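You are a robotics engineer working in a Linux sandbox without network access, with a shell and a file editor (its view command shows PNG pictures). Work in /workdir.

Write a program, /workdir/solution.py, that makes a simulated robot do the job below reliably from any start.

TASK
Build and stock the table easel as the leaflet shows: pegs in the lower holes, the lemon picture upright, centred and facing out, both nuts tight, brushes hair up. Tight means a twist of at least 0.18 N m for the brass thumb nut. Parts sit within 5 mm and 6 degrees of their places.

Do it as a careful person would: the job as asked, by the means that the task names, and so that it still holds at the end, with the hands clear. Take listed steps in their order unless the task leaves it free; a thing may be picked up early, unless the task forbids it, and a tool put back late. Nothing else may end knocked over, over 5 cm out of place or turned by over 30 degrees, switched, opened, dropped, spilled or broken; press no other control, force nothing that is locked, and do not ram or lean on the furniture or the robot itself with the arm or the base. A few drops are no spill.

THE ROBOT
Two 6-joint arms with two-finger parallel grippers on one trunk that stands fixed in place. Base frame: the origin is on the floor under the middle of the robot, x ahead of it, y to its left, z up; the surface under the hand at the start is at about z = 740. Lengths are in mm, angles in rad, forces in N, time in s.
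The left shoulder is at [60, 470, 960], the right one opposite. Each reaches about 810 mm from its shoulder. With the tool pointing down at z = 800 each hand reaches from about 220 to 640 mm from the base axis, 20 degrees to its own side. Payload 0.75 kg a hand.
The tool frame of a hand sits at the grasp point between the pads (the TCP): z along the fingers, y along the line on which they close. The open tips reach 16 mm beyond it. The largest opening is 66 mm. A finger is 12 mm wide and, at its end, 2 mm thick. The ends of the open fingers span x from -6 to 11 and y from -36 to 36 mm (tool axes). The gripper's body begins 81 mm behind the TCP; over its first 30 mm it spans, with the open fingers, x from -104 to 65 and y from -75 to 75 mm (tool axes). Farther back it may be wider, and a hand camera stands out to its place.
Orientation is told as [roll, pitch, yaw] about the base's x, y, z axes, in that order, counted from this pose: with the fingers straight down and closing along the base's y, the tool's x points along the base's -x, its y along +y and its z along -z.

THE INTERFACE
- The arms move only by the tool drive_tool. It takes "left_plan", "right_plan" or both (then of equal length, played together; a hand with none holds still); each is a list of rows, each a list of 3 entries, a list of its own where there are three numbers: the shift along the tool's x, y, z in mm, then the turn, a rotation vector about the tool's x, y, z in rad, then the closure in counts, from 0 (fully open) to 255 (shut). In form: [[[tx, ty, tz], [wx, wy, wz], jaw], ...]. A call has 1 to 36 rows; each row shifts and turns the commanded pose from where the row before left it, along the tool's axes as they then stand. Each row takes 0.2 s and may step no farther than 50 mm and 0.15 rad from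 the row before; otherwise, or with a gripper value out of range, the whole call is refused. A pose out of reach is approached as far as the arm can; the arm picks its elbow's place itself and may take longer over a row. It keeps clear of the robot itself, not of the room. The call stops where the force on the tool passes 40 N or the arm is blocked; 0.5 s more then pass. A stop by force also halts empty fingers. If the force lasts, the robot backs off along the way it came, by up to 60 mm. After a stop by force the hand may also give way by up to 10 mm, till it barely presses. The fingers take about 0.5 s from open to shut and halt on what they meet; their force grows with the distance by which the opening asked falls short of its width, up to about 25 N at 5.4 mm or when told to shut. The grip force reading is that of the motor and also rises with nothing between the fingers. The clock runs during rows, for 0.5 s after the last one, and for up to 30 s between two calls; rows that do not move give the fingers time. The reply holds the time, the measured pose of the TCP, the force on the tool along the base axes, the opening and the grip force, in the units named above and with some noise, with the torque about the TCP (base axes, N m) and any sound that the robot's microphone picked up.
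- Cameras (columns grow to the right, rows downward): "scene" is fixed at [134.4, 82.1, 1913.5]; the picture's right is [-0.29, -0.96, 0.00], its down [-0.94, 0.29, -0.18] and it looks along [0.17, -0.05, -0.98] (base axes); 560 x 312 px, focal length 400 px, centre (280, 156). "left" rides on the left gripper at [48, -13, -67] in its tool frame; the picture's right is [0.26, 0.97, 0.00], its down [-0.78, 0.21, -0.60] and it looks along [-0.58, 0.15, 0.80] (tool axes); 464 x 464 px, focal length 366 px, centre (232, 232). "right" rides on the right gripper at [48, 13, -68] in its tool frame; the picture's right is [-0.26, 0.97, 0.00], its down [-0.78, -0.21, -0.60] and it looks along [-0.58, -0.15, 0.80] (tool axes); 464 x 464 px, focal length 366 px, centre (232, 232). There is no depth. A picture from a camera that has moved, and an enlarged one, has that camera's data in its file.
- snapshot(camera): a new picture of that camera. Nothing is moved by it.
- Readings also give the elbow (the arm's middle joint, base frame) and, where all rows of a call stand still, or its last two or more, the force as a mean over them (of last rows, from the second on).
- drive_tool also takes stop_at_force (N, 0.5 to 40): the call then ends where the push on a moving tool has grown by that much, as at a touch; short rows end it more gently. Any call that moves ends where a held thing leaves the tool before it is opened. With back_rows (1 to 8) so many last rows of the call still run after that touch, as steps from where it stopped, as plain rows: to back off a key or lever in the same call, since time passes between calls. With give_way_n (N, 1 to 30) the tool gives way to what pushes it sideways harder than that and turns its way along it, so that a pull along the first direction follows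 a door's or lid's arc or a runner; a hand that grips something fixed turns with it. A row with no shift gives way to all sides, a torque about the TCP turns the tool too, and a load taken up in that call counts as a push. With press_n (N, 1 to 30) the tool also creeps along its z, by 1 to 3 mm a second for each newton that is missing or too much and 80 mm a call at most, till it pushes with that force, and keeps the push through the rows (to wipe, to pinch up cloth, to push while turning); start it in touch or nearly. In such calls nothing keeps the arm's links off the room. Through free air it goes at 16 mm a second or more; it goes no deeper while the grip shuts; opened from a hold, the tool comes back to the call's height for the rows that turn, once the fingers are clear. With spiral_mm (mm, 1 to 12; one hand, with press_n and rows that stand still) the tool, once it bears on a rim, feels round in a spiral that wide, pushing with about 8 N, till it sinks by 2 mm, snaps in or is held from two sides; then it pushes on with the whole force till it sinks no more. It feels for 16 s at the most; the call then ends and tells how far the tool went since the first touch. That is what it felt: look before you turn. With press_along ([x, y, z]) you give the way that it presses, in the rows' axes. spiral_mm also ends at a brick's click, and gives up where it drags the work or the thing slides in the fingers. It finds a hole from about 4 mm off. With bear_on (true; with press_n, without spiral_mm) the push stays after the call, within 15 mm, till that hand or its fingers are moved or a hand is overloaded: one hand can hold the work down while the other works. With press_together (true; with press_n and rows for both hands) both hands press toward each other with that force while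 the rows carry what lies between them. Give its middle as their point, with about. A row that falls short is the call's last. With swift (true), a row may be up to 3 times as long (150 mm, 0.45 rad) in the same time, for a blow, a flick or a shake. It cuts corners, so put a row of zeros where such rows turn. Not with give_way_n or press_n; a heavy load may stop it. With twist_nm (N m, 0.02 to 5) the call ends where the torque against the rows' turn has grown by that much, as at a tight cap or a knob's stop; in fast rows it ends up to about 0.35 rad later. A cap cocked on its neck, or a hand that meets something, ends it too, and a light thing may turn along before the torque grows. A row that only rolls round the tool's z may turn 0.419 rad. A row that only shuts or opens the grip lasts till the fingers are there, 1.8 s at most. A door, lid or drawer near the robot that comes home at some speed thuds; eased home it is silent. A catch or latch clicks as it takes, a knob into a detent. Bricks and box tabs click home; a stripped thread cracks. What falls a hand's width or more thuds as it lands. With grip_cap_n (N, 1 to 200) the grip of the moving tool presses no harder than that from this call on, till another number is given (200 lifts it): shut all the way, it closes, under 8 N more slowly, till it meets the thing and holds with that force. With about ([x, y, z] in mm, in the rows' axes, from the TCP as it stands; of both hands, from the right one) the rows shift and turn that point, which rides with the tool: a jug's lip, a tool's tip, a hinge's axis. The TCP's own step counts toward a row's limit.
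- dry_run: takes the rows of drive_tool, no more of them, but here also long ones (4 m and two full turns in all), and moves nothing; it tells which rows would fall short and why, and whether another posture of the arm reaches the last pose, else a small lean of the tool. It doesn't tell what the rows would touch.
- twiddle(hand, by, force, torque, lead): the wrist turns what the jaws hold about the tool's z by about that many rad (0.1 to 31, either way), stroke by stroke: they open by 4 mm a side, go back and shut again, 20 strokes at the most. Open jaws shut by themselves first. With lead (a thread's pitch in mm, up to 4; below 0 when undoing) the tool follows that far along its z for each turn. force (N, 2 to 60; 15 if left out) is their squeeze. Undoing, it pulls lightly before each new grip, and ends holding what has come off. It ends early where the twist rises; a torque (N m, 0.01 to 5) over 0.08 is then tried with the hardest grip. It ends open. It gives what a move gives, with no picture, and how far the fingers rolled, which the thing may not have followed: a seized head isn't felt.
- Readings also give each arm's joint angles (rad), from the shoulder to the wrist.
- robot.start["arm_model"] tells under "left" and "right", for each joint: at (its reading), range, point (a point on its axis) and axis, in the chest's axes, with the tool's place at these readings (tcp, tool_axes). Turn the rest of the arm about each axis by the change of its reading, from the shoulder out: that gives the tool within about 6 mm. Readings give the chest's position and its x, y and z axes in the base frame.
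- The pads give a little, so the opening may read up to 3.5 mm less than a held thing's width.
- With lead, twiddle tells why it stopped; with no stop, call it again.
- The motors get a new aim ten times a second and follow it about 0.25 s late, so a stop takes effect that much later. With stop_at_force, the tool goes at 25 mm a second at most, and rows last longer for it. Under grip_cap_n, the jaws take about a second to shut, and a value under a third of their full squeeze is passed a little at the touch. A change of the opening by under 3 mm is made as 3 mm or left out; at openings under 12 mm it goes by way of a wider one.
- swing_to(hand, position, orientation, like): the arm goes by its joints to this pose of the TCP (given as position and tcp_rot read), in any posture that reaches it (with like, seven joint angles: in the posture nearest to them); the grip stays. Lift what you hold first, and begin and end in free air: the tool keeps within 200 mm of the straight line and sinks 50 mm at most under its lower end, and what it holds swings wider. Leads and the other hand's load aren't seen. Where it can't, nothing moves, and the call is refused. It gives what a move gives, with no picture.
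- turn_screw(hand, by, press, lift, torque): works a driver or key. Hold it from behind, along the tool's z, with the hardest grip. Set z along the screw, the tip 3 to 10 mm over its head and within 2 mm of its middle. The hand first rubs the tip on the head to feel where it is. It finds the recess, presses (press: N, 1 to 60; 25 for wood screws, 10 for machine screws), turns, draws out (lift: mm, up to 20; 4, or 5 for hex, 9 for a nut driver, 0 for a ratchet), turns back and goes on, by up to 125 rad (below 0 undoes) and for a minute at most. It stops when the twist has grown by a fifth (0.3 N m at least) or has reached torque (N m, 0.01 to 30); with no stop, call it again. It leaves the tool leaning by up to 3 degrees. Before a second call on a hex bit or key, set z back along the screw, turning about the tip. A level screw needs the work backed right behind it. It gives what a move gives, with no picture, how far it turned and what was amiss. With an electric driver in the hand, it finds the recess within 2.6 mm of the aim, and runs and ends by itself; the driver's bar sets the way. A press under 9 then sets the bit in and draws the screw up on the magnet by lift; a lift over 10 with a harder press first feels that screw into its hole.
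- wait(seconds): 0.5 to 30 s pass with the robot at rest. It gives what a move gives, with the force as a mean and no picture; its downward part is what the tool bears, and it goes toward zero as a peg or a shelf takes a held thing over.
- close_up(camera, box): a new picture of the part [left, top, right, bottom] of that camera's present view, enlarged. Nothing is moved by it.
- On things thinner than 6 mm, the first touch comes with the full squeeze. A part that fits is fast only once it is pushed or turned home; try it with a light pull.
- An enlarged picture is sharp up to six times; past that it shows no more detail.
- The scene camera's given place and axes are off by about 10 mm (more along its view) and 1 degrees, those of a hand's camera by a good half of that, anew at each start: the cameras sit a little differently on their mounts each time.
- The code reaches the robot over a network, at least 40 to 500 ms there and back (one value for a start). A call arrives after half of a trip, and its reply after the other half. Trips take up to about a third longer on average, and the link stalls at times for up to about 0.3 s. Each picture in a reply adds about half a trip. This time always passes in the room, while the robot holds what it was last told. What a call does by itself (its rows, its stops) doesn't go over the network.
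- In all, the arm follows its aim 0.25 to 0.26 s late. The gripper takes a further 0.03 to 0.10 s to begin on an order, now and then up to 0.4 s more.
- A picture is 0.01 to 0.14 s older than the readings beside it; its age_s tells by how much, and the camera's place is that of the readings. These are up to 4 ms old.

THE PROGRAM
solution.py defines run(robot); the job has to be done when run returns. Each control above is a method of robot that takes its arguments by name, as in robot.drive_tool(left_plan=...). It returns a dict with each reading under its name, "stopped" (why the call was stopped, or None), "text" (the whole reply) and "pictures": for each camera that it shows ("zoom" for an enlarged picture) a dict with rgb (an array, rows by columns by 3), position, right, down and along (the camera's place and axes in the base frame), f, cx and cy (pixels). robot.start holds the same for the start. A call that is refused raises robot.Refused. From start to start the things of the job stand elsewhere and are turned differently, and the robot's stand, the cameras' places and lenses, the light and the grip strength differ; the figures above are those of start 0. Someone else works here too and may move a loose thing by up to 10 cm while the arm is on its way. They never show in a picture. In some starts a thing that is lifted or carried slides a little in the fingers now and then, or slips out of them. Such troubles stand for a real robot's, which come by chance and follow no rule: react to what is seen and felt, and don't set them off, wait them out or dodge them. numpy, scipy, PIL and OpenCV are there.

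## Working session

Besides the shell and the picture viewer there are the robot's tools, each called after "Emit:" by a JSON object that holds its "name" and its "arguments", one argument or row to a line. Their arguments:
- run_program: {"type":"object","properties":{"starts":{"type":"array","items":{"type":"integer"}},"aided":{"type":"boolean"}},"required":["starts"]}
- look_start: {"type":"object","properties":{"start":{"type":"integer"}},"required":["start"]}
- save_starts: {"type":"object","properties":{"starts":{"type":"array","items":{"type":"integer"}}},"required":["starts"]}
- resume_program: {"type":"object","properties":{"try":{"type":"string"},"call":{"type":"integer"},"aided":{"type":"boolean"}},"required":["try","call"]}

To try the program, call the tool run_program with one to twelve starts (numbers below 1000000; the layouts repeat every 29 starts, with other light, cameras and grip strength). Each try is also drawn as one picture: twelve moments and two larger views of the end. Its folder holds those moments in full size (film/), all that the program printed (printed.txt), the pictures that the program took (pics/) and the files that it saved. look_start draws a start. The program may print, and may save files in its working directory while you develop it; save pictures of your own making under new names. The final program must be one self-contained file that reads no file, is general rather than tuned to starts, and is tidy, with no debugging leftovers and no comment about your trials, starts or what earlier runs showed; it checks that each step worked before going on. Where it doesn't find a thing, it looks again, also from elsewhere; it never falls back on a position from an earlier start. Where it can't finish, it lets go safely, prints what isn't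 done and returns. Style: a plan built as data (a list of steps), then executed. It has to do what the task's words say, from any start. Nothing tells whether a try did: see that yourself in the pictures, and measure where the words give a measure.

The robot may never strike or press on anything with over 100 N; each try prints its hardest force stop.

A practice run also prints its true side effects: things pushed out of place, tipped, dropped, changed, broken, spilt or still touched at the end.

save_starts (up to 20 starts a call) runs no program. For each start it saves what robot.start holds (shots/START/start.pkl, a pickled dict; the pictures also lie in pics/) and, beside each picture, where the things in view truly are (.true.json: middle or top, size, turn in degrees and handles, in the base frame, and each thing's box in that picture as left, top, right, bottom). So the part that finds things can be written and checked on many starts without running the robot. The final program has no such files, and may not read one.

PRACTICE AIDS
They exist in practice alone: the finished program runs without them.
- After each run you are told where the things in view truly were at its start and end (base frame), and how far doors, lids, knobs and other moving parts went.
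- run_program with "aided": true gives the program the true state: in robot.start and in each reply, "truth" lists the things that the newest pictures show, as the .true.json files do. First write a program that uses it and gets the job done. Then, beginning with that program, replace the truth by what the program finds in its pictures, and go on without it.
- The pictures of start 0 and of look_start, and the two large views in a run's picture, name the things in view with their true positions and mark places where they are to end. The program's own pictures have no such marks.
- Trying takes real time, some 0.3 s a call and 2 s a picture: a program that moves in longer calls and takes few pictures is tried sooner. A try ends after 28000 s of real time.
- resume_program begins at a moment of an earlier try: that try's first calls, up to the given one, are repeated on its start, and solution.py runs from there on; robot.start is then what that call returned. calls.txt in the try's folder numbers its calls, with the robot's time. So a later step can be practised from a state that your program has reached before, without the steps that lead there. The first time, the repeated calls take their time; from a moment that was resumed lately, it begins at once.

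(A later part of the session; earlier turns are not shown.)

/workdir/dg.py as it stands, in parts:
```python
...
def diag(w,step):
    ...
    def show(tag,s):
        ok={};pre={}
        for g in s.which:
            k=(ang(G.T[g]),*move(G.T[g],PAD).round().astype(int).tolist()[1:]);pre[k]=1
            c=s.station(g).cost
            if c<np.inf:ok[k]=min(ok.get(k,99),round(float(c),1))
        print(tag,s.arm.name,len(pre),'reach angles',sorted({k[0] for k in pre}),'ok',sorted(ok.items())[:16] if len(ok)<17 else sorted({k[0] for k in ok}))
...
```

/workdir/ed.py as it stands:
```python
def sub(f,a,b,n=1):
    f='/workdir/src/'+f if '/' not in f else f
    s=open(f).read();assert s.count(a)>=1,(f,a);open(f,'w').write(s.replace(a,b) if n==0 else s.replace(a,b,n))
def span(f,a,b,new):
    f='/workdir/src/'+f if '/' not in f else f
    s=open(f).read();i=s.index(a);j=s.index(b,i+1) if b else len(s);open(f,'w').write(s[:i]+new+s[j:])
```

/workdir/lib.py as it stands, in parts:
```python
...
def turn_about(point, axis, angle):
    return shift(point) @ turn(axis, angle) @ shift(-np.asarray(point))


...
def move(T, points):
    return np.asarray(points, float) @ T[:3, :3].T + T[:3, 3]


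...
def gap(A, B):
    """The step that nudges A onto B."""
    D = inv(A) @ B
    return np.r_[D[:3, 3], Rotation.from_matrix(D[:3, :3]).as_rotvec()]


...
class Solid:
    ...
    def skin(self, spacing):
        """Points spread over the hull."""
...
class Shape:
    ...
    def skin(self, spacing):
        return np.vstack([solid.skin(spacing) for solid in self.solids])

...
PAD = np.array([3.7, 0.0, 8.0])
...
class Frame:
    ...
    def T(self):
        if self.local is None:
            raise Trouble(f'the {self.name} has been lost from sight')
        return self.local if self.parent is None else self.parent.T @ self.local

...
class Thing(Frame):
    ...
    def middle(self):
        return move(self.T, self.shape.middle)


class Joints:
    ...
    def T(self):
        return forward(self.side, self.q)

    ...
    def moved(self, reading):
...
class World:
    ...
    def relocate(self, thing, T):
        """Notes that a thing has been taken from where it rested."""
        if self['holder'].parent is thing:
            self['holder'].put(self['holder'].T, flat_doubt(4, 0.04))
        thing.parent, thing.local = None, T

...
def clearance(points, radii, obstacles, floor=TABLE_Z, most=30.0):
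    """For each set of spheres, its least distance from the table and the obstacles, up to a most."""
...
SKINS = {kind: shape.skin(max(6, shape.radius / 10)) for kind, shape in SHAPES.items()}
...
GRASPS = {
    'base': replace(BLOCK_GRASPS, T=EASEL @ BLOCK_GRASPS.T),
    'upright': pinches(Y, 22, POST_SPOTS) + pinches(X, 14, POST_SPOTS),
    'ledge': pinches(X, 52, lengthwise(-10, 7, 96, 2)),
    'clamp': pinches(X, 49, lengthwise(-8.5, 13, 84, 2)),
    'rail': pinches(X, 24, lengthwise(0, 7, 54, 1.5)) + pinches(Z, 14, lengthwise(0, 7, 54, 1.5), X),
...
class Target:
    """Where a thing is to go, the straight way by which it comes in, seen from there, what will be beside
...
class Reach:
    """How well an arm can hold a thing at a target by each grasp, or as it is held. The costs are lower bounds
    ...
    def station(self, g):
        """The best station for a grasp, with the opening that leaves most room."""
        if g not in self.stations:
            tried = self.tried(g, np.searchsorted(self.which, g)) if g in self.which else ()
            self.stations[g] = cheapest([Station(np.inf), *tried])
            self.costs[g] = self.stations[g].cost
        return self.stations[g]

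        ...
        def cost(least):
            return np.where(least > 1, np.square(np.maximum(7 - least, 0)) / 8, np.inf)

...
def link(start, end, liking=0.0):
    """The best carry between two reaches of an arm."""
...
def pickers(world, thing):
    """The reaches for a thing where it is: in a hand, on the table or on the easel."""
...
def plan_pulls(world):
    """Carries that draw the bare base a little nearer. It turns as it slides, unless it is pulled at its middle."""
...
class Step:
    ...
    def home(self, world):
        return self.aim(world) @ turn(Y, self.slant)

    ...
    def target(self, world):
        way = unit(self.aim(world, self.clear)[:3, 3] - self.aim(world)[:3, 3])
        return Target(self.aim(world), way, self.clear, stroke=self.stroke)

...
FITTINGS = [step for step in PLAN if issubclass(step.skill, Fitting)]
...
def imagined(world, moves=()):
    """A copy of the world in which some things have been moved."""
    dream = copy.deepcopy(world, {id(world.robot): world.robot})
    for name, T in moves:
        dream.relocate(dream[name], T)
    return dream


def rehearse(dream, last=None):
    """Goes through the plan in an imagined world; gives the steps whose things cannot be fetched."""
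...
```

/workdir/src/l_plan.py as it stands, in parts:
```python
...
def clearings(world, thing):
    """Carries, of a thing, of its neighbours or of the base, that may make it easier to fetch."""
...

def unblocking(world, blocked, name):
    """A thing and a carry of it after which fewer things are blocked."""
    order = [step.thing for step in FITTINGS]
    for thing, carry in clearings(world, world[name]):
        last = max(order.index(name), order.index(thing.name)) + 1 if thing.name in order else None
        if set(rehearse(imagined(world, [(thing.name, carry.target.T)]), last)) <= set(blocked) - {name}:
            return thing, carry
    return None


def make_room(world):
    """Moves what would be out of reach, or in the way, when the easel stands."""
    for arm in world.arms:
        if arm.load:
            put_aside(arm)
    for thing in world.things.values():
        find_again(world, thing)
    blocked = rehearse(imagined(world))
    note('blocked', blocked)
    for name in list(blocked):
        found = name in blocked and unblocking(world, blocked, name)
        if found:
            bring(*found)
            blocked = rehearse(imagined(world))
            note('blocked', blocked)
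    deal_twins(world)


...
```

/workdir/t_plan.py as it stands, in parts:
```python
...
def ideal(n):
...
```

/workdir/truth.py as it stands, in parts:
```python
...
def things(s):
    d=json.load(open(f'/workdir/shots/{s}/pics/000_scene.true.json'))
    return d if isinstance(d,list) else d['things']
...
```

```bash
cd /workdir; cat t_plan.py; cat t_k.py; cat t_j.py; cat mock.py; head -20 v/mock16.log; cat v/m1.txt
```

```text
import sys,time,pickle,lib
from lib import *
from truth import things
from t_find import KIND
np.set_printoptions(precision=2,suppress=True,linewidth=220)
BASE={0:(464,50),1:(514,100),2:(514,100),3:(514,100),4:(514,100),7:(514,50),8:(514,0),9:(514,150),10:(514,150),14:(514,150),11:(564,50),12:(464,-50),15:(614,50),16:(514,200),5:(564,150),6:(564,150)}
def ideal(n):
    class R: start=pickle.load(open(f'/workdir/shots/{n}/start.pkl','rb'))
    w=World(R);w.surveyed=True;tr=things(n)
    try:tr=tr+[t for t in pickle.load(open(f'/workdir/runs/013_start{n}/pan.pkl','rb'))['truth'] if not any(norm(np.subtract(t['centre'],u['centre']))<3 for u in tr)]
    except FileNotFoundError:pass
    b=[t['centre'][:2] for t in tr if t['name']=='easel base'];b=b[0] if b else BASE[n]
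    for a in w.arms:a.joints.moved(Arm.PARKED)
    w['base'].put(shift(*b,740),flat_doubt(.5,.003));w.table=np.array([(b[0]-275,b[1]-620),(b[0]+380,b[1]+610)],float)
    w['leaflet'].put(shift(b[0]+195,b[1]+280,740),flat_doubt(.5,.003))
    for t in tr:
        k=KIND.get(t['name']);th=[x for x in w.things.values() if x.kind==k and not x.found]
        if not th:continue
        th=th[0];T=shift(t['centre'])@turn(Z,np.radians(t['yaw']+90))@(turn(Y,np.pi/2) if k=='upright' else np.eye(4))@shift(-th.shape.middle)
        th.put(T,flat_doubt(.5,.008),pivot=shift(t['centre']))
    if not w['rack'].found and w['red brush'].found and w['blue brush'].found:
        r,u=w['red brush'].T[:3,3],w['blue brush'].T[:3,3];w['rack'].put(shift(u+(u-r)/2-4*Z)@turn(Z,heading(r-u)+np.pi/2),flat_doubt(.5,.003))
    if w['canvas'].found:w['holder'].put(w['canvas'].T@shift(0,0,-6),flat_doubt(.5,.008),w['canvas'])
    return w
if __name__=='__main__':
  only=[a for a in sys.argv[1:] if not a.isdigit()]
  for n in [int(a) for a in sys.argv[1:] if a.isdigit()]:
    w=ideal(n);out=[];t0=time.time()
    for step in PLAN:
        name=step.thing;th=w[name];tg=step.target(w);s='';t1=time.time()
        try:
            while th.found and len(s)<30 and (not only or th.kind.split()[-1] in only):
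                c=plan_fetch(w,th,tg)
                if c.arm is None:raise Trouble()
                s+=f'{c.arm.name[0].upper()}{c.cost:.1f}/{np.degrees(angle_between(c.pick.tool[:3,2],-Z)):.0f}'+(f'L{c.pick.lean}' if c.pick.lean else '')
                if w['holder'].parent is th:w['holder'].put(w['holder'].T,doubt(1,.01))
                if c.target is tg:break
                for a in w.arms:a.load=None;a.joints.moved(Arm.PARKED)
                if c.target.kind=='aloft':
                    st=c.drop;c.arm.joints.moved(inverse(c.arm.side,st.tool));c.arm.load=th;c.arm.width=c.width;s+='^'
                th.put(c.target.T,doubt(1,.01));s+='>'
        except Trouble:s+='FAIL'
        if w['holder'].parent is th:w['holder'].put(w['holder'].T,doubt(1,.01))
        for a in w.arms:a.load=None;a.joints.moved(Arm.PARKED)
        if s:out.append(name[:3]+' '+s+(' %ds'%(time.time()-t1) if time.time()-t1>10 else ''))
        th.put(tg.T@(turn(Y,.16) if name=='canvas' else np.eye(4)),doubt(1,.01))
    print(n,w['base'].T[:2,3],*out,round(time.time()-t0),sep='|',flush=True)
from dg import *
import t_plan
for dx,yaw in ((0,0),(-6,0),(-12,0),(-20,0),(-30,0),(0,.06),(-10,.1),(-20,.13)):
    w=t_plan.ideal(15);b=w['base'];b.local=shift(dx,0,0)@b.local@turn(Z,yaw)
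    for t in w.things.values():
        if t.name not in('base','leaflet'):t.local=shift(300,-2000,740);t.parent=None
    out=[]
    for step in FITTINGS:
        th=w[step.thing];tg=step.target(w);r=[Reach(a,th,tg) for a in w.arms]
        c=min([(round(float(s.station(g).cost+s.grasps.cost[g]),1),s.arm.name[0],ang(s.grasps.T[g]),int(move(s.grasps.T[g],PAD)[1]),len(s.which)) for s in r for g in s.which],default=None)
        out.append(f'{step.thing[:3]} {c}' if step.thing in('ledge','rail','clamp','canvas') else f'{step.thing[:3]} {c and c[0]}')
        w.relocate(th,step.home(w))
    print(dx,yaw,*out)
from dg import *
import t_plan
def show(w,th):
  print(th.name,th.middle,[(t.name,t.middle.round().astype(int).tolist()) for t in w.things.values() if t.found and t is not th and norm(t.middle-th.middle)<130+t.shape.radius])
  for s in pickers(w,th):
    G=s.grasps;out=[]
    for row,g in enumerate(s.which):
        some=np.flatnonzero(s.strain[row]<np.inf);P=s.postures[row,some]
        res=[]
        for k in range(len(some)):
            r={t.name:arm_clearance(s.arm,P[k],[(t.shape,t.T)],G.width[g]+7,floor=0).min() for t in w.things.values() if t.found and t is not th}
            r['floor']=arm_clearance(s.arm,P[k],[],G.width[g]+7,floor=s.floor-5).min()
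            n=min(r,key=r.get);res.append((round(float(r[n]),1),n,round(np.degrees(heading(s.tools[row,some[k]][:3,2]))),round(float(s.strain[row,some[k]]),1)))
        out.append((max(res),s.arm.name,ang(G.T[g]),move(G.T[g],PAD).round().tolist(),round(float(s.station(g).cost),1)))
    for o in sorted(out)[::-1][:5]:print('   ',*o)
if __name__=='__main__':
    w=t_plan.ideal(16)
    for n in ('nut 1','nut 2'):show(w,w[n])
    w=t_plan.ideal(15);print([(t.name,t.middle.round().astype(int).tolist()) for t in w.things.values() if t.found])
    for step in FITTINGS:
        th=w[step.thing]
        if not th.found:th.put(free_places(w,th,4,(-400,400))[0],flat_doubt(.5,.01));print('?',th.name)
    for step in FITTINGS:
        th=w[step.thing];tg=step.target(w)
        print(step.thing,tg.T[:3,3],[round(float(min([s.station(g).cost for g in s.which],default=np.inf)),1) for s in pickers(w,th)],[round(float(min([s.station(g).cost for g in s.which],default=np.inf)),1) for s in [Reach(a,th,tg) for a in w.arms]])
        w.relocate(th,step.home(w))
"""kinematic mock: finds planning failures and python errors offline"""
import os,sys;os.environ['NOOV']='1'
from harness import *
import harness,t_plan
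C=dict(rows=0,calls=0,pics=0,width=20,acts=[])
def call(w,control,**k):
    C['calls']+=1;r={'stopped':None}
    for a in w.arms:
        if a.name+'_plan' in k:
            C['rows']+=len(k[a.name+'_plan']);q=a.q
            for _ in range(4):q=a.sent-a.lag(q)
            a.joints.moved(q);a.width=(C['width'] if 'grip_cap_n' in k else a.width if a.load or a.width==C['width'] else 0) if a.jaw==255 else WIDEST*(1-a.jaw/255)
            a.wrench=np.zeros((2,3))
    return r
def study(w,pictures,things):
    C['pics']+=len(pictures)
    f=C.get('f')
    if isinstance(f,Homing) and (C['pushed'] or len(w.done)>18):f.thing.local=inv(w['base'].T)@f.step.home(w)
    if isinstance(f,Tightening):f.nut.local=f.nut.local@shift(0,0,max(.6,6.6-LEAD*f.nut.turned)-f.lift)
    return {t:[True]*len(pictures) for t in things if t.found}
World.picture=lambda *a:None
def scan(a):C['pics']+=1;return {t:True for t in a.world.things.values() if t.found}
def sweep(w,wanted,around):raise Trouble('unknown')
World.call=call;World.study=study;lib.scan=scan;lib.sweep=sweep
take0=lib.take
def take(thing,carry):
    C['width']=carry.width-1;C['acts'].append(f"{carry.arm.name[0].upper()}{carry.cost:.0f}"+(f'/{carry.pick.lean}' if carry.pick.lean else '')+{'fitted':'','table':'>','aloft':'^'}[carry.target.kind]);T0=thing.T;take0(thing,carry)
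    if C.get('drop') and thing.kind!='canvas' and thing.name not in C['dropped']:
        w=carry.arm.world;C['dropped'].add(thing.name);ts=[t for t in templates(thing) if t.lift==0 and np.ptp(t.corners[:,2])<(57 if thing.kind in KEPT_UPRIGHT else 30)];t=ts[RND.integers(len(ts))]
        for k in range(500):
            T=t.pose(np.r_[move(T0,thing.shape.middle)[:2]*(1-k/1000)+RND.normal(0,25+k/10,2),RND.uniform(-3.14,3.14)])
            sk=move(T,SKINS[thing.kind])[None]
            if clearance(sk,np.zeros(sk.shape[1]),w.placed([thing]),0)[0]>6:break
        carry.arm.load=None;thing.put(T,flat_doubt(1,.01));carry.arm.open(40);C['acts'].append('!%s!'%'xyzXYZ'[np.r_[-T[2,:3],T[2,:3]].argmax()]);raise Trouble('dropped')
lib.take=take
def pr(s):
    if 'dropped' not in s:C['acts'].append('{'+s.split(': ')[-1]+'}')
lib.print=pr
for cls in (Tightening,Nudging):
    def run(f,r=cls.run):
        C['f']=f;C['width']=24.5;C['pushed']=0
        if isinstance(f,Tightening):C['acts'].append(f'{f.arm.name[0].upper()}{f.stroke}')
        elif isinstance(f,Centring):f.thing.local=f.thing.local@shift(0,5*(-1)**N,0)
        elif isinstance(f,Leaning):f.thing.local=f.thing.local@turn(Y,-.06)
        r(f);C['f']=None
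    cls.run=run
ap0=Nudging.approach
def ap(f):
    a=ap0(f);C['pushed']=1;C['acts'].append(f"{a.name[0]}{np.degrees(angle_between(a.T[:3,2],f.line()[2])):.0f}");return a
Nudging.approach=ap
pull0=lib.pull
def pull(b,c):
    C['width']=c.width-1;T=b.T;pull0(b,c);C['acts'].append(f'PULL{c.arm.name[0]}{c.cost:.1f}{gap(T,b.T)}')
lib.pull=pull
lib.scan_from=lambda a,*k:scan(a)
World.picture=lambda *a:None
CK={17:'263.3_0.14_-0.92',19:'334.0_-0.87_0.92'}
import re
for n in range(20,29):CK[n]=re.search(r'CHECKPOINT 0 t=\S+ (\S+)',open(f'runs/037_start{n}/log.txt').read())[1]
def world_of(n):
    if n not in CK:return t_plan.ideal(n)
    w=load(CK[n])[0]
    class R: Refused=KeyError
    w.robot=R
    return w
def go(n,first=0,last=99,drop=0):
    global RND;RND=np.random.default_rng(n+100*drop);C.update(drop=drop,dropped=set())
    global N;N=n
    S['log']=open(f'v/mock{n}.log','w');w=world_of(n);w.robot.Refused=KeyError;out=[];t0=time.time();C.update(rows=0,calls=0,pics=0);C.pop('f',0)
    lib.note=lambda *a:None if isinstance(a[0],World) else note(*a)
    for a in w.arms:a.anchor()
    for th in w.things.values():
        if not th.found:th.put(free_places(w,th,4,(-400,400))[0],flat_doubt(.5,.01));out.append('?'+th.name)
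    def attempt(name,fn):
        C['acts']=[];t1=time.time();r0=C['rows'];ok=True
        try:fn()
        except Trouble as e:C['acts'].append(f'FAIL({e})');ok=False
        out.append(name+' '+''.join(C['acts'])+(' %ds'%(time.time()-t1) if time.time()-t1>15 else ''));return ok
    if not first:attempt('room',lambda:persist(w,'room',lambda:make_room(w)))
    for k,step in enumerate(PLAN[:last]):
        note('STEP',step.thing)
        if k<first or not attempt(step.thing[:3],lambda:carry_out(w,step)):
            for a in w.arms:a.load=None;a.joints.moved(Arm.PARKED);a.anchor()
            th=w[step.thing];w.relocate(th,step.home(w));th.put(th.T,doubt(1,.01),w['base']);w.done.append(step.thing)
    C.pop('f',0);attempt('end',lambda:(inspect(w),let_go(w)))
    print(n,w['base'].T[:2,3],*out,'cpu',round(time.time()-t0),'rows',C['rows'],C['calls'],C['pics'],sep='|',flush=True);return w
if __name__=='__main__':
    for a in sys.argv[1:]:go(*map(int,a.split(':')))
c0 p0 blocked [peg 1 nut 1]
c0 p0 take peg 1 left 2.01 lean 0 open 42.00 pad (-0.00 0.00 34.00) along (0.53 0.25 -0.81) table
c0 p0 hover True - (0.00 0.00 0.00 0.00 0.00 0.00)
c0 p0 near True - (0.00 0.00 0.00 0.00 0.00 0.00)
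c0 p0 at (0.00 0.00 -0.00 -0.00 0.00 -0.00)
c0 p0 shut 13.00 14.00 (0.00 0.00 -0.00 -0.00 0.00 -0.00)
c0 p0 held True - 13.00 (0.00 -0.00 -0.00 -0.00 0.00 -0.00)
c0 p0 down (-1.30 -0.75 0.00 0.00 0.00 0.00)
c0 p0 left True - (0.00 0.00 0.00 0.00 0.00 0.00)
c0 p0 blocked [nut 1]
c0 p0 twins upright 1 (1.11 1.99 1.11 1.79)
c0 p0 twins peg 1 (1.42 1.54 1.86 2.06)
c0 p0 twins nut 1 (50.00 50.00 5.93 6.16)
c0 p0 STEP upright 1
c0 p0 take upright 1 left 1.11 lean 0 open 50.00 pad (-3.00 -0.00 130.00) along (1.00 -0.00 -0.00) fitted
c0 p0 hover True - (0.00 0.00 0.00 0.00 0.00 0.00)
c0 p0 near True - (0.00 0.00 0.00 0.00 0.00 0.00)
c0 p0 at (0.00 0.00 0.00 -0.00 0.00 -0.00)
c0 p0 shut 21.00 22.00 (0.00 0.00 0.00 -0.00 0.00 -0.00)
c0 p0 held True - 21.00 (0.00 -0.00 0.00 0.00 0.00 0.00)
```

```bash
cd /workdir; cat src/f_world.py; cat src/j_nuts.py
```

```text
# ---------------------------------------------------------------- the world: looking and keeping clear

THINGS = {'base': 'base', 'leaflet': 'leaflet', 'canvas': 'canvas', 'holder': 'holder', 'rack': 'rack',
          'ledge': 'ledge', 'upright 1': 'upright', 'upright 2': 'upright', 'rail': 'rail', 'clamp': 'clamp',
          'cup': 'cup', 'yellow pot': 'yellow pot', 'green pot': 'green pot', 'red brush': 'red brush',
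          'blue brush': 'blue brush', 'nut 1': 'nut', 'nut 2': 'nut', 'peg 1': 'peg', 'peg 2': 'peg'}
PLATFORM = Shape([Solid(box((-200, 170), (-900, 900), (600, 845)))]
                 + [Solid(box((-20, 140), (y - 80, y + 80), (845, 1010))) for y in (-470, 470)])
UNSEEN = Shape([Solid(box((200, 1100), (-900, 900), (TABLE_Z, TABLE_Z + 160)))])
SEEN = 0.48


class World:
    """The robot, the things on the table and what the pictures tell of them."""

    def __init__(self, robot):
        self.robot, self.belief, self.random = robot, Filter(), np.random.default_rng(0)
        self.arms = [Arm(self, name) for name in SIDES]
        self.things = {name: Thing(self.belief, name, kind) for name, kind in THINGS.items()}
        self.lenses = {name: Picture(None, shot['rgb'], shot['f'], (shot['cx'], shot['cy']))
                       for name, shot in robot.start['pictures'].items()}
        self.table, self.surveyed = np.array([(450.0, 0.0), (451.0, 1.0)]), False
        self.done, self.setbacks = [], 0

    def __getitem__(self, name):
        return self.things[name]

    def other(self, arm):
        return self.arms[arm is self.arms[0]]

    def holder_of(self, thing):
        return next((arm for arm in self.arms if arm.load is thing), None)

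    def swap(self, one, other):
        self.things[one], self.things[other] = self[other], self[one]
        self[one].name, self[other].name = one, other

    def relocate(self, thing, T):
        """Notes that a thing has been taken from where it rested."""
        if self['holder'].parent is thing:
            self['holder'].put(self['holder'].T, flat_doubt(4, 0.04))
        thing.parent, thing.local = None, T

    def call(self, control, **arguments):
        reply = getattr(self.robot, control)(**arguments)
        for arm in self.arms:
            if arm.name + '_joint angles' in reply:
                reading, arm.width = joint_reading(reply, arm.name), reply[arm.name + '_grip_width']
                arm.wrench = np.array([reply[arm.name + '_force'], reply[arm.name + '_wrist_torque']])
                if arm.name + '_plan' in arguments or np.abs(reading - arm.joints.reading).max() > 1e-4:
                    arm.joints.moved(reading)
        return reply

    def placed(self, without=()):
        return [(thing.shape, thing.T) for thing in self.things.values() if thing.found and thing not in without]

    def backdrop(self, without=()):
        """All that a camera may see."""
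        top = Shape([Solid(box(*self.table.T, (TABLE_Z - 30, TABLE_Z)), 'table')])
        return self.placed(without) + [(top, np.eye(4))] + [part for arm in self.arms for part in arm.placed()]

    def window(self, camera, C, points):
        """The part of a camera's view, as left, top, right and bottom, that shows some points enlarged."""
        lens = self.lenses[camera.name]
        pixels = np.clip(lens.pixels(move(inv(C), points)), 0, lens.size)
        share = np.clip(((np.ptp(pixels, axis=0) + 16) / lens.size).max(), 1 / 4, 1)
        corner = np.clip((pixels.min(0) + pixels.max(0) - share * lens.size) / 2, 0, (1 - share) * lens.size)
        return np.rint(np.r_[corner, corner + share * lens.size]).astype(int).tolist()

    def shoot(self, camera, window=None):
        if window is None or window[2] - window[0] > 0.8 * self.lenses[camera.name].size[0]:
            shot = self.call('snapshot', camera=camera.name)['pictures'][camera.name]
        else:
            shot = self.call('close_up', camera=camera.name, box=window)['pictures']['zoom']
        return Picture(camera, shot['rgb'], shot['f'], (shot['cx'], shot['cy']))

    def fit(self, picture, thing, sought=None):
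        spread = self.belief.spread(relative(thing, picture.camera))
        found = fit(picture, picture.camera.T, thing.shape, thing.T, self.backdrop([thing]), spread, sought)
        return found if found and found.count >= 22 else None

    def measure(self, picture, thing, sought=None):
        """Corrects the belief by a thing's edges in a picture. Gives the fit, or None if the thing is hidden."""
        for again in (True, True, False):
            found = self.fit(picture, thing, sought)
            if not found or found.quality < SEEN:
                return found
            G, step = relative(thing, picture.camera), gap(thing.T, found.T)
            self.belief.correct(G, step)
            if not again or norm(step[:3]) < 4 and norm(step[3:]) < 0.03:
                self.belief.P = self.belief.narrowed(G, found.information)
                return found

    def track(self, pictures, thing):
        """Measures a thing in some pictures and allows for a jolt if that fits them clearly better. Tells for each
        picture whether the thing was seen, or None if it was hidden."""
        before, outcomes = self.belief.state(), []
        for jolt, order in ((0, 1), (1, 1), (1, -1))[:len(pictures) + 1]:
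            self.belief.restore(before)
            thing.loosen(jolt)
            fits = [self.measure(picture, thing) for picture in pictures[::order]][::order]
            if len(pictures) > 1:
                fits = [found and self.fit(picture, thing) for found, picture in zip(fits, pictures)]
            if not jolt:
                weights = np.array([min(found.count, 80) if found else 1e-3 for found in fits])
            thing.quality = np.average([found.quality if found else 0.4 for found in fits], weights=weights)
            merit = thing.quality - 0.08 if jolt else max(thing.quality, SEEN)
            outcomes.append((merit, self.belief.state(), [found and bool(found.quality >= SEEN) for found in fits]))
            if merit > 0.85 or weights.max() < 30:
                break
        _, state, seen = max(outcomes, key=lambda outcome: outcome[0])
        self.belief.restore(state)
        note('    jolt', thing.name, [outcome[0] for outcome in outcomes]) if state is not outcomes[0][1] else 0  # note
        return seen

    def picture(self, camera, points=None):
        """A new picture, enlarged around the points if any are given."""
        return self.shoot(camera, None if points is None else self.window(camera, camera.T, points))

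    def study(self, pictures, things):
        return {thing: self.track(pictures, thing) for thing in things if thing.found}

    def look(self, camera, things):
        return {thing: seen[0] for thing, seen in self.study([self.picture(camera)], things).items()}

    def obstacles(self, arm, without=()):
        unseen = [] if self.surveyed else [(UNSEEN, np.eye(4))]
        return self.placed([arm.load, *without]) + self.other(arm).placed() + [(PLATFORM, np.eye(4))] + unseen


def clearance(points, radii, obstacles, floor=TABLE_Z, most=30.0):
    """For each set of spheres, its least distance from the table and the obstacles, up to a most."""
    least = np.minimum((points[..., 2] - radii).min(1) - floor, most)
    low, high = (points - radii[:, None]).min(1) - most, (points + radii[:, None]).max(1) + most
    for shape, T in obstacles:
        corners = move(T, box(*zip(shape.low, shape.high)))
        sets = np.flatnonzero(((low < corners.max(0)) & (high > corners.min(0))).all(1) & (least > -3))
        local = (points[sets] - T[:3, 3]) @ T[:3, :3]
        i, j = np.nonzero(np.maximum(shape.low - local, local - shape.high).max(2) - radii < least[sets, None])
        if len(i):
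            distance = np.min([solid.distance(local[i, j]) for solid in shape.solids], 0)
            np.minimum.at(least, sets[i], distance - radii[j])
    return least


def arm_clearance(arm, postures, obstacles, opening=None, laden=False, floor=TABLE_Z):
    """The clearance of an arm, and of its load if laden, in each posture."""
    points, radii = arm.spheres(postures, arm.width if opening is None else opening)
    if laden and arm.load:
        skin, tools = move(arm.load.local, SKINS[arm.load.kind]), forward(arm.side, postures)
        points = np.concatenate([points, skin @ tools[:, :3, :3].transpose(0, 2, 1) + tools[:, None, :3, 3]], 1)
        radii = np.r_[radii, np.zeros(len(skin))]
    return clearance(points, radii, obstacles, floor)


SKINS = {kind: shape.skin(max(6, shape.radius / 10)) for kind, shape in SHAPES.items()}
KEPT_UPRIGHT = ('cup', 'yellow pot', 'green pot')


def route(arm, goal, margin=18.0, sway=0.5):
    """Postures that take an arm to a goal posture clear of everything, by way of random ones if need be."""
    world, start = arm.world, arm.q
    obstacles, weights = world.obstacles(arm), np.array([550, 500, 400, 130, 220, 110])
    ends = arm_clearance(arm, np.array([start, goal]), obstacles, laden=True) - 1.5

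    def lean(postures):
        if arm.load is None or arm.load.kind not in KEPT_UPRIGHT:
            return np.zeros(len(postures))
        return angle_between((forward(arm.side, postures) @ arm.load.local)[:, :3, 2], Z)

    def passable(postures):
        room = [end + 0.08 * norm((postures - q) * weights) for end, q in zip(ends, (start, goal))]
        return ((arm_clearance(arm, postures, obstacles, laden=True) >= np.minimum(np.minimum(*room), margin))
                & (lean(postures) < lean(np.array([start, goal])).max() + sway))

    def leg(a, b):
        return np.linspace(a, b, int(norm((b - a) * weights) / 18) + 2)

    def around(q):
        """Postures above and behind one."""
        tools = [shift(0, 0, up) @ forward(arm.side, q) @ shift(0, 0, -back)
                 for up, back in ((70, 0), (180, 0), (320, 0), (0, 70), (80, 70), (200, 140))]
        return np.vstack([inverse(arm.side, np.array(tools)), q - np.outer((0.25, 0.55, 0.9), np.eye(6)[1])])

    nodes, verdicts = np.array([start, goal]), {}
    for spread in (0, 0.2, 0.3, 0.5, 0.5, 1, 1, 1.5, 2):
        extra = np.vstack([around(start), around(goal)])
        if spread:
            mixed = nodes[world.random.integers(len(nodes), size=(2, 30))]
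            extra = mixed[0] + world.random.uniform(0, 0.5, (30, 1)) * (mixed[1] - mixed[0])
            extra += spread * (world.random.normal(0, (0.3, 0.25, 0.3, 0.5, 0.4, 0.5), (30, 6)) - (0, 0.3, 0, 0, 0, 0))
        extra = extra[slack(extra) > 0]
        nodes = np.vstack([nodes, extra[passable(extra)]]) if len(extra) else nodes
        lengths = norm((nodes[:, None] - nodes) * weights) + 120
        for _ in range(80):
            failed = np.array([edge for edge, passed in verdicts.items() if not passed], int).reshape(-1, 2)
            blame = 15 * np.bincount(failed.ravel(), minlength=len(nodes))
            costs = lengths + blame + blame[:, None]
            costs[failed[:, 0], failed[:, 1]] = costs[failed[:, 1], failed[:, 0]] = np.inf
            before = dijkstra(costs, indices=1, return_predecessors=True)[1]
            if before[0] < 0:
                break
            way = [0]
            while way[-1] != 1:
                way.append(before[way[-1]])
            for i, j in zip(way, way[1:]):
                if (i, j) not in verdicts:
                    verdicts[i, j] = passable(leg(nodes[i], nodes[j])).all()
                if not verdicts[i, j]:
                    break
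            else:
                return [leg(nodes[i], nodes[j]) for i, j in zip(way, way[1:])]
    raise Trouble(f'no way was found for the {arm.name} arm')


def drive(arm, legs):
    for leg in legs:
        arm.follow(leg[1:], pace=40.0 if arm.load else 80.0)


def travel(arm, goal):
    """Takes an arm to a posture; the other arm makes way if need be."""
    other = arm.world.other(arm)
    if np.abs(goal - arm.q).max() > 0.02:
        try:
            legs = route(arm, goal)
        except Trouble:
            if not other.load:
                drive(other, route(other, Arm.PARKED))
            legs = route(arm, goal, 10.0, 1.2)
        drive(arm, legs)


def park(*arms):
    for arm in arms:
        if np.abs(Arm.PARKED - arm.q).max() > 0.15:
            travel(arm, Arm.PARKED)


# ---------------------------------------------------------------- the nuts

LEAD = 1 / (2 * np.pi)  # mm for each rad
THREAD = 39.0  # rad from where a nut catches the thread to its seat
RAIL_THICKNESS = 13.3


def round_stud(arm, seat, grip, start, end):
    """Postures that swing a hand clockwise round a stud, since it cannot stand over it and roll."""
    return inverse(arm.side, seat @ hinge(2, -np.linspace(start, end, 25)[1:]) @ grip)


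class Threading(Fitting):
    """A nut is set on its stud and turned under a light push until the stud is in it. Little of the post shows
    by then, so it is followed by the rail that its stud passes through."""

    def __init__(self, world, step):
        super().__init__(world, step)
        rail, post = world['rail'], world[step.posts[0]]
        hole = min((move(rail.T, y * Y) for y in POSTS.values()), key=lambda hole: norm(hole - post.middle))
        post.put(shift(hole - move(post.T, POST_LENGTH * Z)) @ post.T, [0.7, 0.7, 0.5, 0.004, 0.004, 0.02], rail, shift(hole))
        post.play = post.covariance([0.4, 0.4, 0.1, 0.002, 0.002, 0.01], shift(hole))
        self.things.insert(2, rail)
        self.thing.turned = 0.0
        rail.loosen()

    def room_needed(self):
        turns = hinge(2, -np.linspace(0, self.step.stroke, 4))
        tools = self.step.aim(self.world) @ turns @ self.spin @ inv(self.thing.local)
        return super().room_needed() + [part for tool in tools for part in hand_at(self.arm, tool, WIDEST)]

    def swing(self, angle):
        seat, grip = self.step.aim(self.world, self.step.entry - 3.5), self.spin @ inv(self.thing.local)
        self.arm.follow(round_stud(self.arm, seat, grip, 0, angle), pace=25, touching=True)
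        self.spin = self.spin @ turn(Z, -angle)
        self.thing.loosen(0.3)

    def bear_on(self):
        self.push(self.step.entry - 3, 2)
        self.swing(self.step.stroke)
        self.watch()
        if self.lift > self.step.entry - 3:
            self.swing(-self.step.stroke)

    def sink(self):
        return True

    def check(self):
        if self.miss() > 3 or self.lift > self.step.entry - 2:
            raise Trouble(f'the {self.thing.name} is not on its stud')


class Tightening:
    """A nut is run down its stud in strokes, until the hardest grip slips on it."""

    def __init__(self, world, step):
        self.world, self.step, self.nut = world, step, world[step.thing]
        self.nut.put(self.nut.T, doubt(2, 0.01), world['rail'])
        self.nut.play = self.nut.covariance([1, 1, 0.7, 0.006, 0.006, 0.001], self.nut.T)
        self.stroke, self.carry, self.grip = self.longest_stroke()
        self.arm = self.carry.arm

    @property
    def seat(self):
        return pose(self.step.aim(self.world)[:3, :3], self.nut.T[:3, 3])

    @property
    def lift(self):
        return move(inv(self.world['rail'].T), self.nut.T[:3, 3])[2] - RAIL_THICKNESS

    def longest_stroke(self):
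        lift, choices = np.clip(self.lift, 0, self.step.entry), []
        seated = self.seat @ shift(0, 0, -lift)
        for stroke in (2.4, 2.0, 1.7, 1.4, 1.1, 0.8, 0.6, 0.4):
            target = Target(seated @ shift(0, 0, 1.5), seated[:3, 2], lift, stroke=stroke)
            reaches = [Reach(arm, self.nut, target) for arm in self.world.arms]
            choices.append((stroke, cheapest(link(reach, reach) for reach in reaches)))
        stroke, carry = min(choices, key=lambda choice: choice[1].cost + 6 / choice[0])
        note('strokes', [(s, c.cost) for s, c in choices], stroke)
        if carry.cost == np.inf:
            raise Trouble(f'the {self.nut.name} cannot be turned')
        return stroke, carry, inv(seated) @ carry.pick.tool

    def watch(self):
        nut, rail = self.nut, self.world['rail']
        for share in (1, 2, 3):
            over_hole = rail.T @ shift(0, np.copysign(70, nut.local[1, 3]), RAIL_THICKNESS + self.lift)
            nut.put(over_hole, share * doubt(0.6, 0.008), rail)
            rail.loosen(share)
            seen = self.world.look(self.arm.camera, [rail, nut])
            note('  see', list(seen.values()), nut.quality, rail.quality, self.lift, nut.local[:2, 3])
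            if seen[nut]:
                return
        raise Trouble(f'the {nut.name} is not seen on its stud')

    def begin(self):
        arm = self.arm
        if arm_clearance(arm, arm.q[None], [(self.nut.shape, self.nut.T)])[0] < 15:
            withdraw(arm, self.carry.pick.opening)
        park(self.world.other(arm))
        arm.open(self.carry.pick.opening)
        travel_to(arm, backed(self.seat @ self.grip, RETREAT))
        self.watch()
        arm.go(self.seat @ self.grip)
        self.watch()

    def turn(self, pieces):
        """Makes a stroke, lets go and swings back; gives the mean twist that was read. Slipping fingers may walk
        along the nut and would then drag the easel, so the stroke ends early if they do."""
        arm, seat, angle, twists = self.arm, self.seat, 0.0, []
        arm.settle(seat @ self.grip, -6 * arm.T[:3, 2], 2.2)
        start = gap(arm.T, seat @ self.grip)  # note
        arm.shut(200)
        if not -5 < arm.width - self.carry.width < 2.5:
            raise Trouble(f'the {self.nut.name} was not grasped well')
        grip = inv(seat) @ arm.T
        for goal in np.linspace(0, self.stroke, pieces + 1)[1:]:
            arm.follow(round_stud(arm, seat, grip, angle, goal), pace=40 if pieces == 1 else 25, touching=True)
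            angle, (force, torque) = goal, arm.wrench
            twists.append((torque + np.cross(arm.T[:3, 3] - self.nut.middle, force) / 1000) @ seat[:3, 2])
            walked = gap(arm.T, seat @ turn(Z, -angle) @ grip)
            note('    piece', angle, twists[-1], force, walked[:3]) if pieces > 1 else 0  # note
            if norm(walked[:3]) > 4:
                break
        note('stroke', self.lift, self.nut.turned, angle, start[:3], walked[:3], np.mean(twists))
        self.nut.turned += angle
        self.nut.local = self.nut.local @ shift(0, 0, -LEAD * angle * (pieces == 1))
        arm.open(min(self.carry.pick.opening, 46))
        arm.follow(round_stud(arm, self.seat, self.grip, angle, 0.08), round_stud(arm, self.seat, self.grip, 0.08, 0),
                   pace=(60, 12))
        self.watch()
        return np.mean(twists)

    def run(self):
        nut, slips = self.nut, 0
        try:
            self.begin()
            nut.turned = min(nut.turned, THREAD - (self.lift - 2.2) / LEAD)
            while nut.turned + self.stroke < THREAD - 1.5 and self.lift > 1:
                self.turn(1)
            while nut.turned < THREAD + (2.3 if slips > 1 else 8):
                slips += self.turn(int(self.stroke / 0.5) + 1) > 0.095 and nut.turned > THREAD - 2
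            if self.lift > 2.8:
                raise Trouble(f'the {nut.name} does not get tight')
        finally:
            withdraw(self.arm, self.carry.pick.opening)
```

```bash
cd /workdir; cat > t_m.py <<'E'
from dg import *
import t_plan,t_j
w=t_plan.ideal(16)
base=w['base'];spots=np.rint(GRASPS['base'].T[:, 1] @ np.r_[PAD, 1])
print([(t.name,t.middle.round().astype(int).tolist()) for t in w.things.values() if t.found])
for y in np.unique(spots):
    pivot=-10-160**2/(y+10);goal=base.T@turn_about((0,pivot,0),Z,35/(y-pivot));skin=move(goal,SKINS['base'])
    print(y,gap(base.T,goal),{t.name:round(float(c),1) for t in w.things.values() if t.found and t is not base and (c:=clearance(skin[None],np.zeros(len(skin)),[(t.shape,t.T)],0)[0])<20},
      [round(float(link(*(Reach(arm, base, Target(T, Z, 0.0, kind='table'), spots == y) for T in (base.T, goal))).cost),1) for arm in w.arms])
    d=imagined(w,[('base',goal)]);print('   ',[round(float(min([s.station(g).cost+s.grasps.cost[g] for g in s.which],default=np.inf)),1) for s in pickers(d,d['nut 1'])])
t_j.show(w,w['nut 1'])
E
OMP_NUM_THREADS=1 timeout 300 python3 t_m.py; cat v/m1.txt; cat dg.py | head -30
```

```text
[('base', [514, 200, 769]), ('leaflet', [709, 480, 873]), ('canvas', [662, -68, 811]), ('holder', [662, -68, 752]), ('rack', [430, -186, 752]), ('ledge', [403, 685, 750]), ('upright 1', [450, 417, 747]), ('upright 2', [457, 472, 747]), ('rail', [461, 545, 747]), ('clamp', [360, -45, 750]), ('cup', [307, -156, 768]), ('yellow pot', [627, -300, 760]), ('green pot', [323, 136, 760]), ('red brush', [432, -246, 819]), ('blue brush', [431, -206, 819]), ('nut 1', [635, 66, 748]), ('nut 2', [345, -260, 748]), ('peg 1', [632, 205, 763]), ('peg 2', [524, -74, 763])]
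-40.0 [-33.41   0.66   0.     0.     0.    -0.04] {} [0.1, inf]
    [3.9, inf]
20.0 [-34.2   -0.68   0.     0.     0.     0.04] {} [0.1, inf]
    [5.5, inf]
80.0 [-27.48  -1.29   0.     0.     0.     0.09] {} [0.1, inf]
    [45.2, inf]
140.0 [-19.68  -1.08   0.     0.     0.     0.11] {} [0.1, inf]
    [48.0, inf]
nut 1 [635.  66. 748.] [('base', [514, 200, 769]), ('canvas', [662, -68, 811]), ('holder', [662, -68, 752]), ('peg 1', [632, 205, 763])]
    (-1.0, 'base', -25, 4.0) left 36 [0.0, 0.0, 19.0] inf
    (-1.9, 'base', -15, 4.3) left 39 [0.0, 0.0, 19.0] inf
    (-2.3, 'base', -10, 4.4) left 42 [0.0, 0.0, 19.0] inf
    (-3.7, 'base', -20, 3.8) left 36 [0.0, 0.0, 19.0] inf
    (-3.7, 'base', -25, 4.7) left 36 [0.0, 0.0, 13.0] inf
from rp import *
def ang(g):return int(round(np.degrees(angle_between(g[:3,2],-Z))))
def diag(w,step):
    th=w[step.thing];tg=step.target(w);G=GRASPS[th.kind]
    print(th.name,th.middle,'up',th.T[:3,2],'->',tg.T[:3,3],[(t.name,t.middle.round().astype(int).tolist()) for t in w.things.values() if t.found and t is not th and norm(t.middle-th.middle)<130+t.shape.radius])
    def show(tag,s):
        ok={};pre={}
        for g in s.which:
            k=(ang(G.T[g]),*move(G.T[g],PAD).round().astype(int).tolist()[1:]);pre[k]=1
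            c=s.station(g).cost
            if c<np.inf:ok[k]=min(ok.get(k,99),round(float(c),1))
        print(tag,s.arm.name,len(pre),'reach angles',sorted({k[0] for k in pre}),'ok',sorted(ok.items())[:16] if len(ok)<17 else sorted({k[0] for k in ok}))
    for s in pickers(w,th):show('pick',s)
    for a in w.arms:show('end',Reach(a,th,tg))
    t=time.time();c=plan_fetch(w,th,tg);print('plan',c.cost,c.arm and c.arm.name,c.target and c.target.kind,'%.1fs'%(time.time()-t))
if __name__=='__main__':
  for a in sys.argv[1:]:
    k,n=a.split(':');diag(load(k)[0],PLAN[int(n)])
```

```bash
cd /workdir; cat > t_m.py <<'E'
from dg import *
import t_plan,t_j,time
lib.note=lambda *a:None
w=t_plan.ideal(16)
t0=time.time()
print(rehearse(imagined(w)),time.time()-t0)
for c in plan_pulls(w):
    print(gap(w['base'].T,c.target.T),rehearse(imagined(w,[('base',c.target.T)])),time.time()-t0,flush=True)
E
OMP_NUM_THREADS=1 timeout 300 python3 t_m.py; cat v/m1.txt
```

```text
['peg 1', 'nut 1'] 10.64267897605896
[-19.68  -1.08   0.     0.     0.     0.11] ['peg 1', 'nut 1'] 20.378582000732422
[-27.48  -1.29   0.     0.     0.     0.09] ['nut 1'] 30.987891912460327
[-34.2   -0.68   0.     0.     0.     0.04] ['nut 1'] 40.76985311508179
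[-33.41   0.66   0.     0.     0.    -0.04] ['nut 1'] 51.636152505874634
```

```bash
cd /workdir; cat > t_m.py <<'E'
from dg import *
import t_plan,t_j,time
lib.note=lambda *a:None
w=t_plan.ideal(16)
c=plan_pulls(w)[-1]
d=imagined(w,[('base',c.target.T)])
for step in FITTINGS:
    if step.thing in('nut 1','nut 2'):diag(d,step);t_j.show(d,d[step.thing])
    d.relocate(d[step.thing],step.home(d))
E
OMP_NUM_THREADS=1 timeout 300 python3 t_m.py; cat v/m1.txt
```

```text
nut 1 [635.  66. 748.] up [0. 0. 1.] -> [ 521.14  179.04 1005.04] [('base', [481, 201, 769]), ('holder', [662, -68, 752]), ('upright 1', [504, 180, 888])]
pick left 11 reach angles [36, 39, 42, 48, 54, 60, 66, 72, 78] ok []
pick right 0 reach angles [] ok []
end left 23 reach angles [18, 21, 24, 27, 30, 33, 36, 39, 42, 48, 54, 60, 66, 72, 78, 84, 90, 108, 120] ok [18, 21, 24, 27, 30, 33, 36, 39, 42, 48, 54, 60, 66, 72, 78]
end right 0 reach angles [] ok []
plan inf None None 0.6s
nut 1 [635.  66. 748.] [('base', [481, 201, 769]), ('holder', [662, -68, 752]), ('upright 1', [504, 180, 888])]
    (-8.6, 'clamp', -10, 4.4) left 42 [0.0, 0.0, 19.0] inf
    (-12.0, 'base', -15, 2.2) left 48 [0.0, 0.0, 13.0] inf
    (-13.9, 'base', -5, 4.8) left 48 [0.0, 0.0, 13.0] inf
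    (-13.9, 'base', -5, 4.4) left 54 [0.0, 0.0, 13.0] inf
    (-14.0, 'base', -10, 4.3) left 42 [0.0, 0.0, 13.0] inf
nut 2 [ 345. -260.  748.] up [0. 0. 1.] -> [ 526.68  318.93 1005.04] [('rack', [430, -186, 752]), ('cup', [307, -156, 768]), ('red brush', [432, -246, 819]), ('blue brush', [431, -206, 819])]
pick left 0 reach angles [] ok []
pick right 22 reach angles [0, 6, 12, 18, 21, 24, 27, 30, 33, 36, 39, 42, 48, 54, 60, 66, 72, 78] ok [0, 6, 12, 18, 21, 24, 27, 30, 33, 36, 39, 42, 48, 54, 60]
end left 24 reach angles [12, 18, 21, 24, 27, 30, 33, 36, 39, 42, 48, 54, 60, 66, 72, 78, 84, 90, 108, 120] ok [12, 18, 21, 24, 27, 30, 33, 36, 39, 42, 48, 54, 60, 66, 72, 78]
end right 0 reach angles [] ok []
plan 6.022209956595134 right table 1.3s
nut 2 [ 345. -260.  748.] [('rack', [430, -186, 752]), ('cup', [307, -156, 768]), ('red brush', [432, -246, 819]), ('blue brush', [431, -206, 819])]
    (14.7, 'floor', 88, 0.4) right 21 [0.0, 0.0, 19.0] 0.0
    (14.6, 'floor', 108, 0.0) right 42 [0.0, 0.0, 19.0] 0.0
    (14.6, 'floor', 93, 0.1) right 24 [0.0, 0.0, 19.0] 0.0
    (14.6, 'floor', 83, 0.7) right 21 [0.0, 0.0, 19.0] 0.1
    (14.5, 'floor', 108, 0.2) right 42 [0.0, 0.0, 19.0] 0.4
```

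```bash
cd /workdir; cat > /tmp/e.py <<'E'
from ed import *
span('src/l_plan.py','def unblocking(','def make_room(','''def grasp_cost(world, name):
    return min(link(reach, reach).cost for reach in pickers(world, world[name]))


def unblocking(world, blocked, name):
    """A thing and a carry of it after which fewer things are blocked, or else the named one can be moved."""
    order, best, least = [step.thing for step in FITTINGS], None, min(grasp_cost(world, name) - 20, 200)
    for thing, carry in clearings(world, world[name]):
        dream = imagined(world, [(thing.name, carry.target.T)])
        last = max(order.index(name), order.index(thing.name)) + 1 if thing.name in order else None
        cost = grasp_cost(dream, name)
        if cost < np.inf and set(rehearse(dream, last)) <= set(blocked) - {name}:
            return thing, carry
        if cost < least:
            best, least = (thing, carry), cost
    return best


''')
sub('src/l_plan.py','for name in list(blocked):','for name in 2 * blocked:')
E
cat ed.py; PYTHONPATH=. python3 /tmp/e.py; sed -n '/^def unblocking/,/^def bring/p' src/l_plan.py; cat v/m1.txt; head -c 1500 v/mock15.log; ps aux | grep mock | head
```

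```text
def sub(f,a,b,n=1):
    f='/workdir/src/'+f if '/' not in f else f
    s=open(f).read();assert s.count(a)>=1,(f,a);open(f,'w').write(s.replace(a,b) if n==0 else s.replace(a,b,n))
def span(f,a,b,new):
    f='/workdir/src/'+f if '/' not in f else f
    s=open(f).read();i=s.index(a);j=s.index(b,i+1) if b else len(s);open(f,'w').write(s[:i]+new+s[j:])
def unblocking(world, blocked, name):
    """A thing and a carry of it after which fewer things are blocked, or else the named one can be moved."""
    order, best, least = [step.thing for step in FITTINGS], None, min(grasp_cost(world, name) - 20, 200)
    for thing, carry in clearings(world, world[name]):
        dream = imagined(world, [(thing.name, carry.target.T)])
        last = max(order.index(name), order.index(thing.name)) + 1 if thing.name in order else None
        cost = grasp_cost(dream, name)
        if cost < np.inf and set(rehearse(dream, last)) <= set(blocked) - {name}:
            return thing, carry
        if cost < least:
            best, least = (thing, carry), cost
    return best


def make_room(world):
    """Moves what would be out of reach, or in the way, when the easel stands."""
    for arm in world.arms:
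        if arm.load:
            put_aside(arm)
    for thing in world.things.values():
        find_again(world, thing)
    blocked = rehearse(imagined(world))
    note('blocked', blocked)
    for name in 2 * blocked:
        found = name in blocked and unblocking(world, blocked, name)
        if found:
            bring(*found)
            blocked = rehearse(imagined(world))
            note('blocked', blocked)
    deal_twins(world)


def bring(thing, carry):
c0 p0 blocked [ledge rail nut 1]
c0 p0 twins upright 1 (5.28 1.20 5.51 1.21)
c0 p0 twins peg 1 (4.51 11.01 1.78 1.35)
c0 p0 twins nut 1 (50.00 3.87 50.00 6.89)
c0 p0 STEP upright 1
c0 p0 take upright 1 left 5.28 lean 0 open 40.00 pad (-3.00 -0.00 190.00) along (1.00 0.00 0.00) fitted
c0 p0 hover True - (0.00 0.00 0.00 0.00 0.00 0.00)
c0 p0 near True - (0.00 0.00 0.00 0.00 0.00 0.00)
c0 p0 at (0.00 0.00 0.00 -0.00 0.00 0.00)
c0 p0 shut 21.00 22.00 (0.00 0.00 0.00 -0.00 0.00 -0.00)
c0 p0 held True - 21.00 (0.00 0.00 0.00 -0.00 0.00 0.00)
c0 p0 views 30 (1.09 1.22 1.42 1.45)
c0 p0 watch lift 47.5 miss 0.00 (-0.00 -0.00 -0.00 -0.00 -0.00 0.00) [- -] +++
c0 p0   align 1 35.00 0.00
c0 p0 watch lift 35.0 miss 0.00 (-0.00 -0.00 -0.00 -0.00 0.00 -0.00) [- -] ++
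c0 p0 push 27.00 27.00 (0.00 0.00 0.00 -0.00 0.00 0.00)
c0 p0 watch lift 27.0 miss 0.00 (-0.00 -0.00 -0.00 -0.00 0.00 -0.00) [- -] ++
c0 p0 push 13.00 13.00 (0.00 0.00 0.00 -0.00 0.00 0.00)
c0 p0 watch lift 13.0 miss 0.00 (-0.00 -0.00 -0.00 -0.00 -0.00 -0.00) [- -] +++
c0 p0 push -2 -2.00 (0.00 0.00 0.00 -0.00 0.00 0.00)
c0 p0 watch lift -2.0 miss 0.00 (-0.00 -0.00 -0.00 -0.00 -0.00 -0.00) [- -] +++
c0 p0 watch lift -2.0 miss 0.00 (-0.00 -0.00 -0.00 -0.00 -0.00 -0.00) [- -] +++
c0 p0 astray upright 1 (-0.00 -0.00 -2.00) 0.00
c0 p0 STEP upright 2
c0 p0 take upright 2 left 1.00 lean 0 open 50.00 pad (-3.00 -0.00 130.00) along (1.00 -0.00 -0.00) fitted
c0 p0 hover True - (0.00 0.00 0.00 0.00 0.00 0.00)
c0 p0 near True - (0.00 0.00agent    10880  0.0  0.0   7696  3272 ?        S    14:33   0:00 timeout 560 python3 mock.py 15 28
agent    11084  0.0  0.0   4320  2656 ?        S    14:41   0:00 grep mock
```

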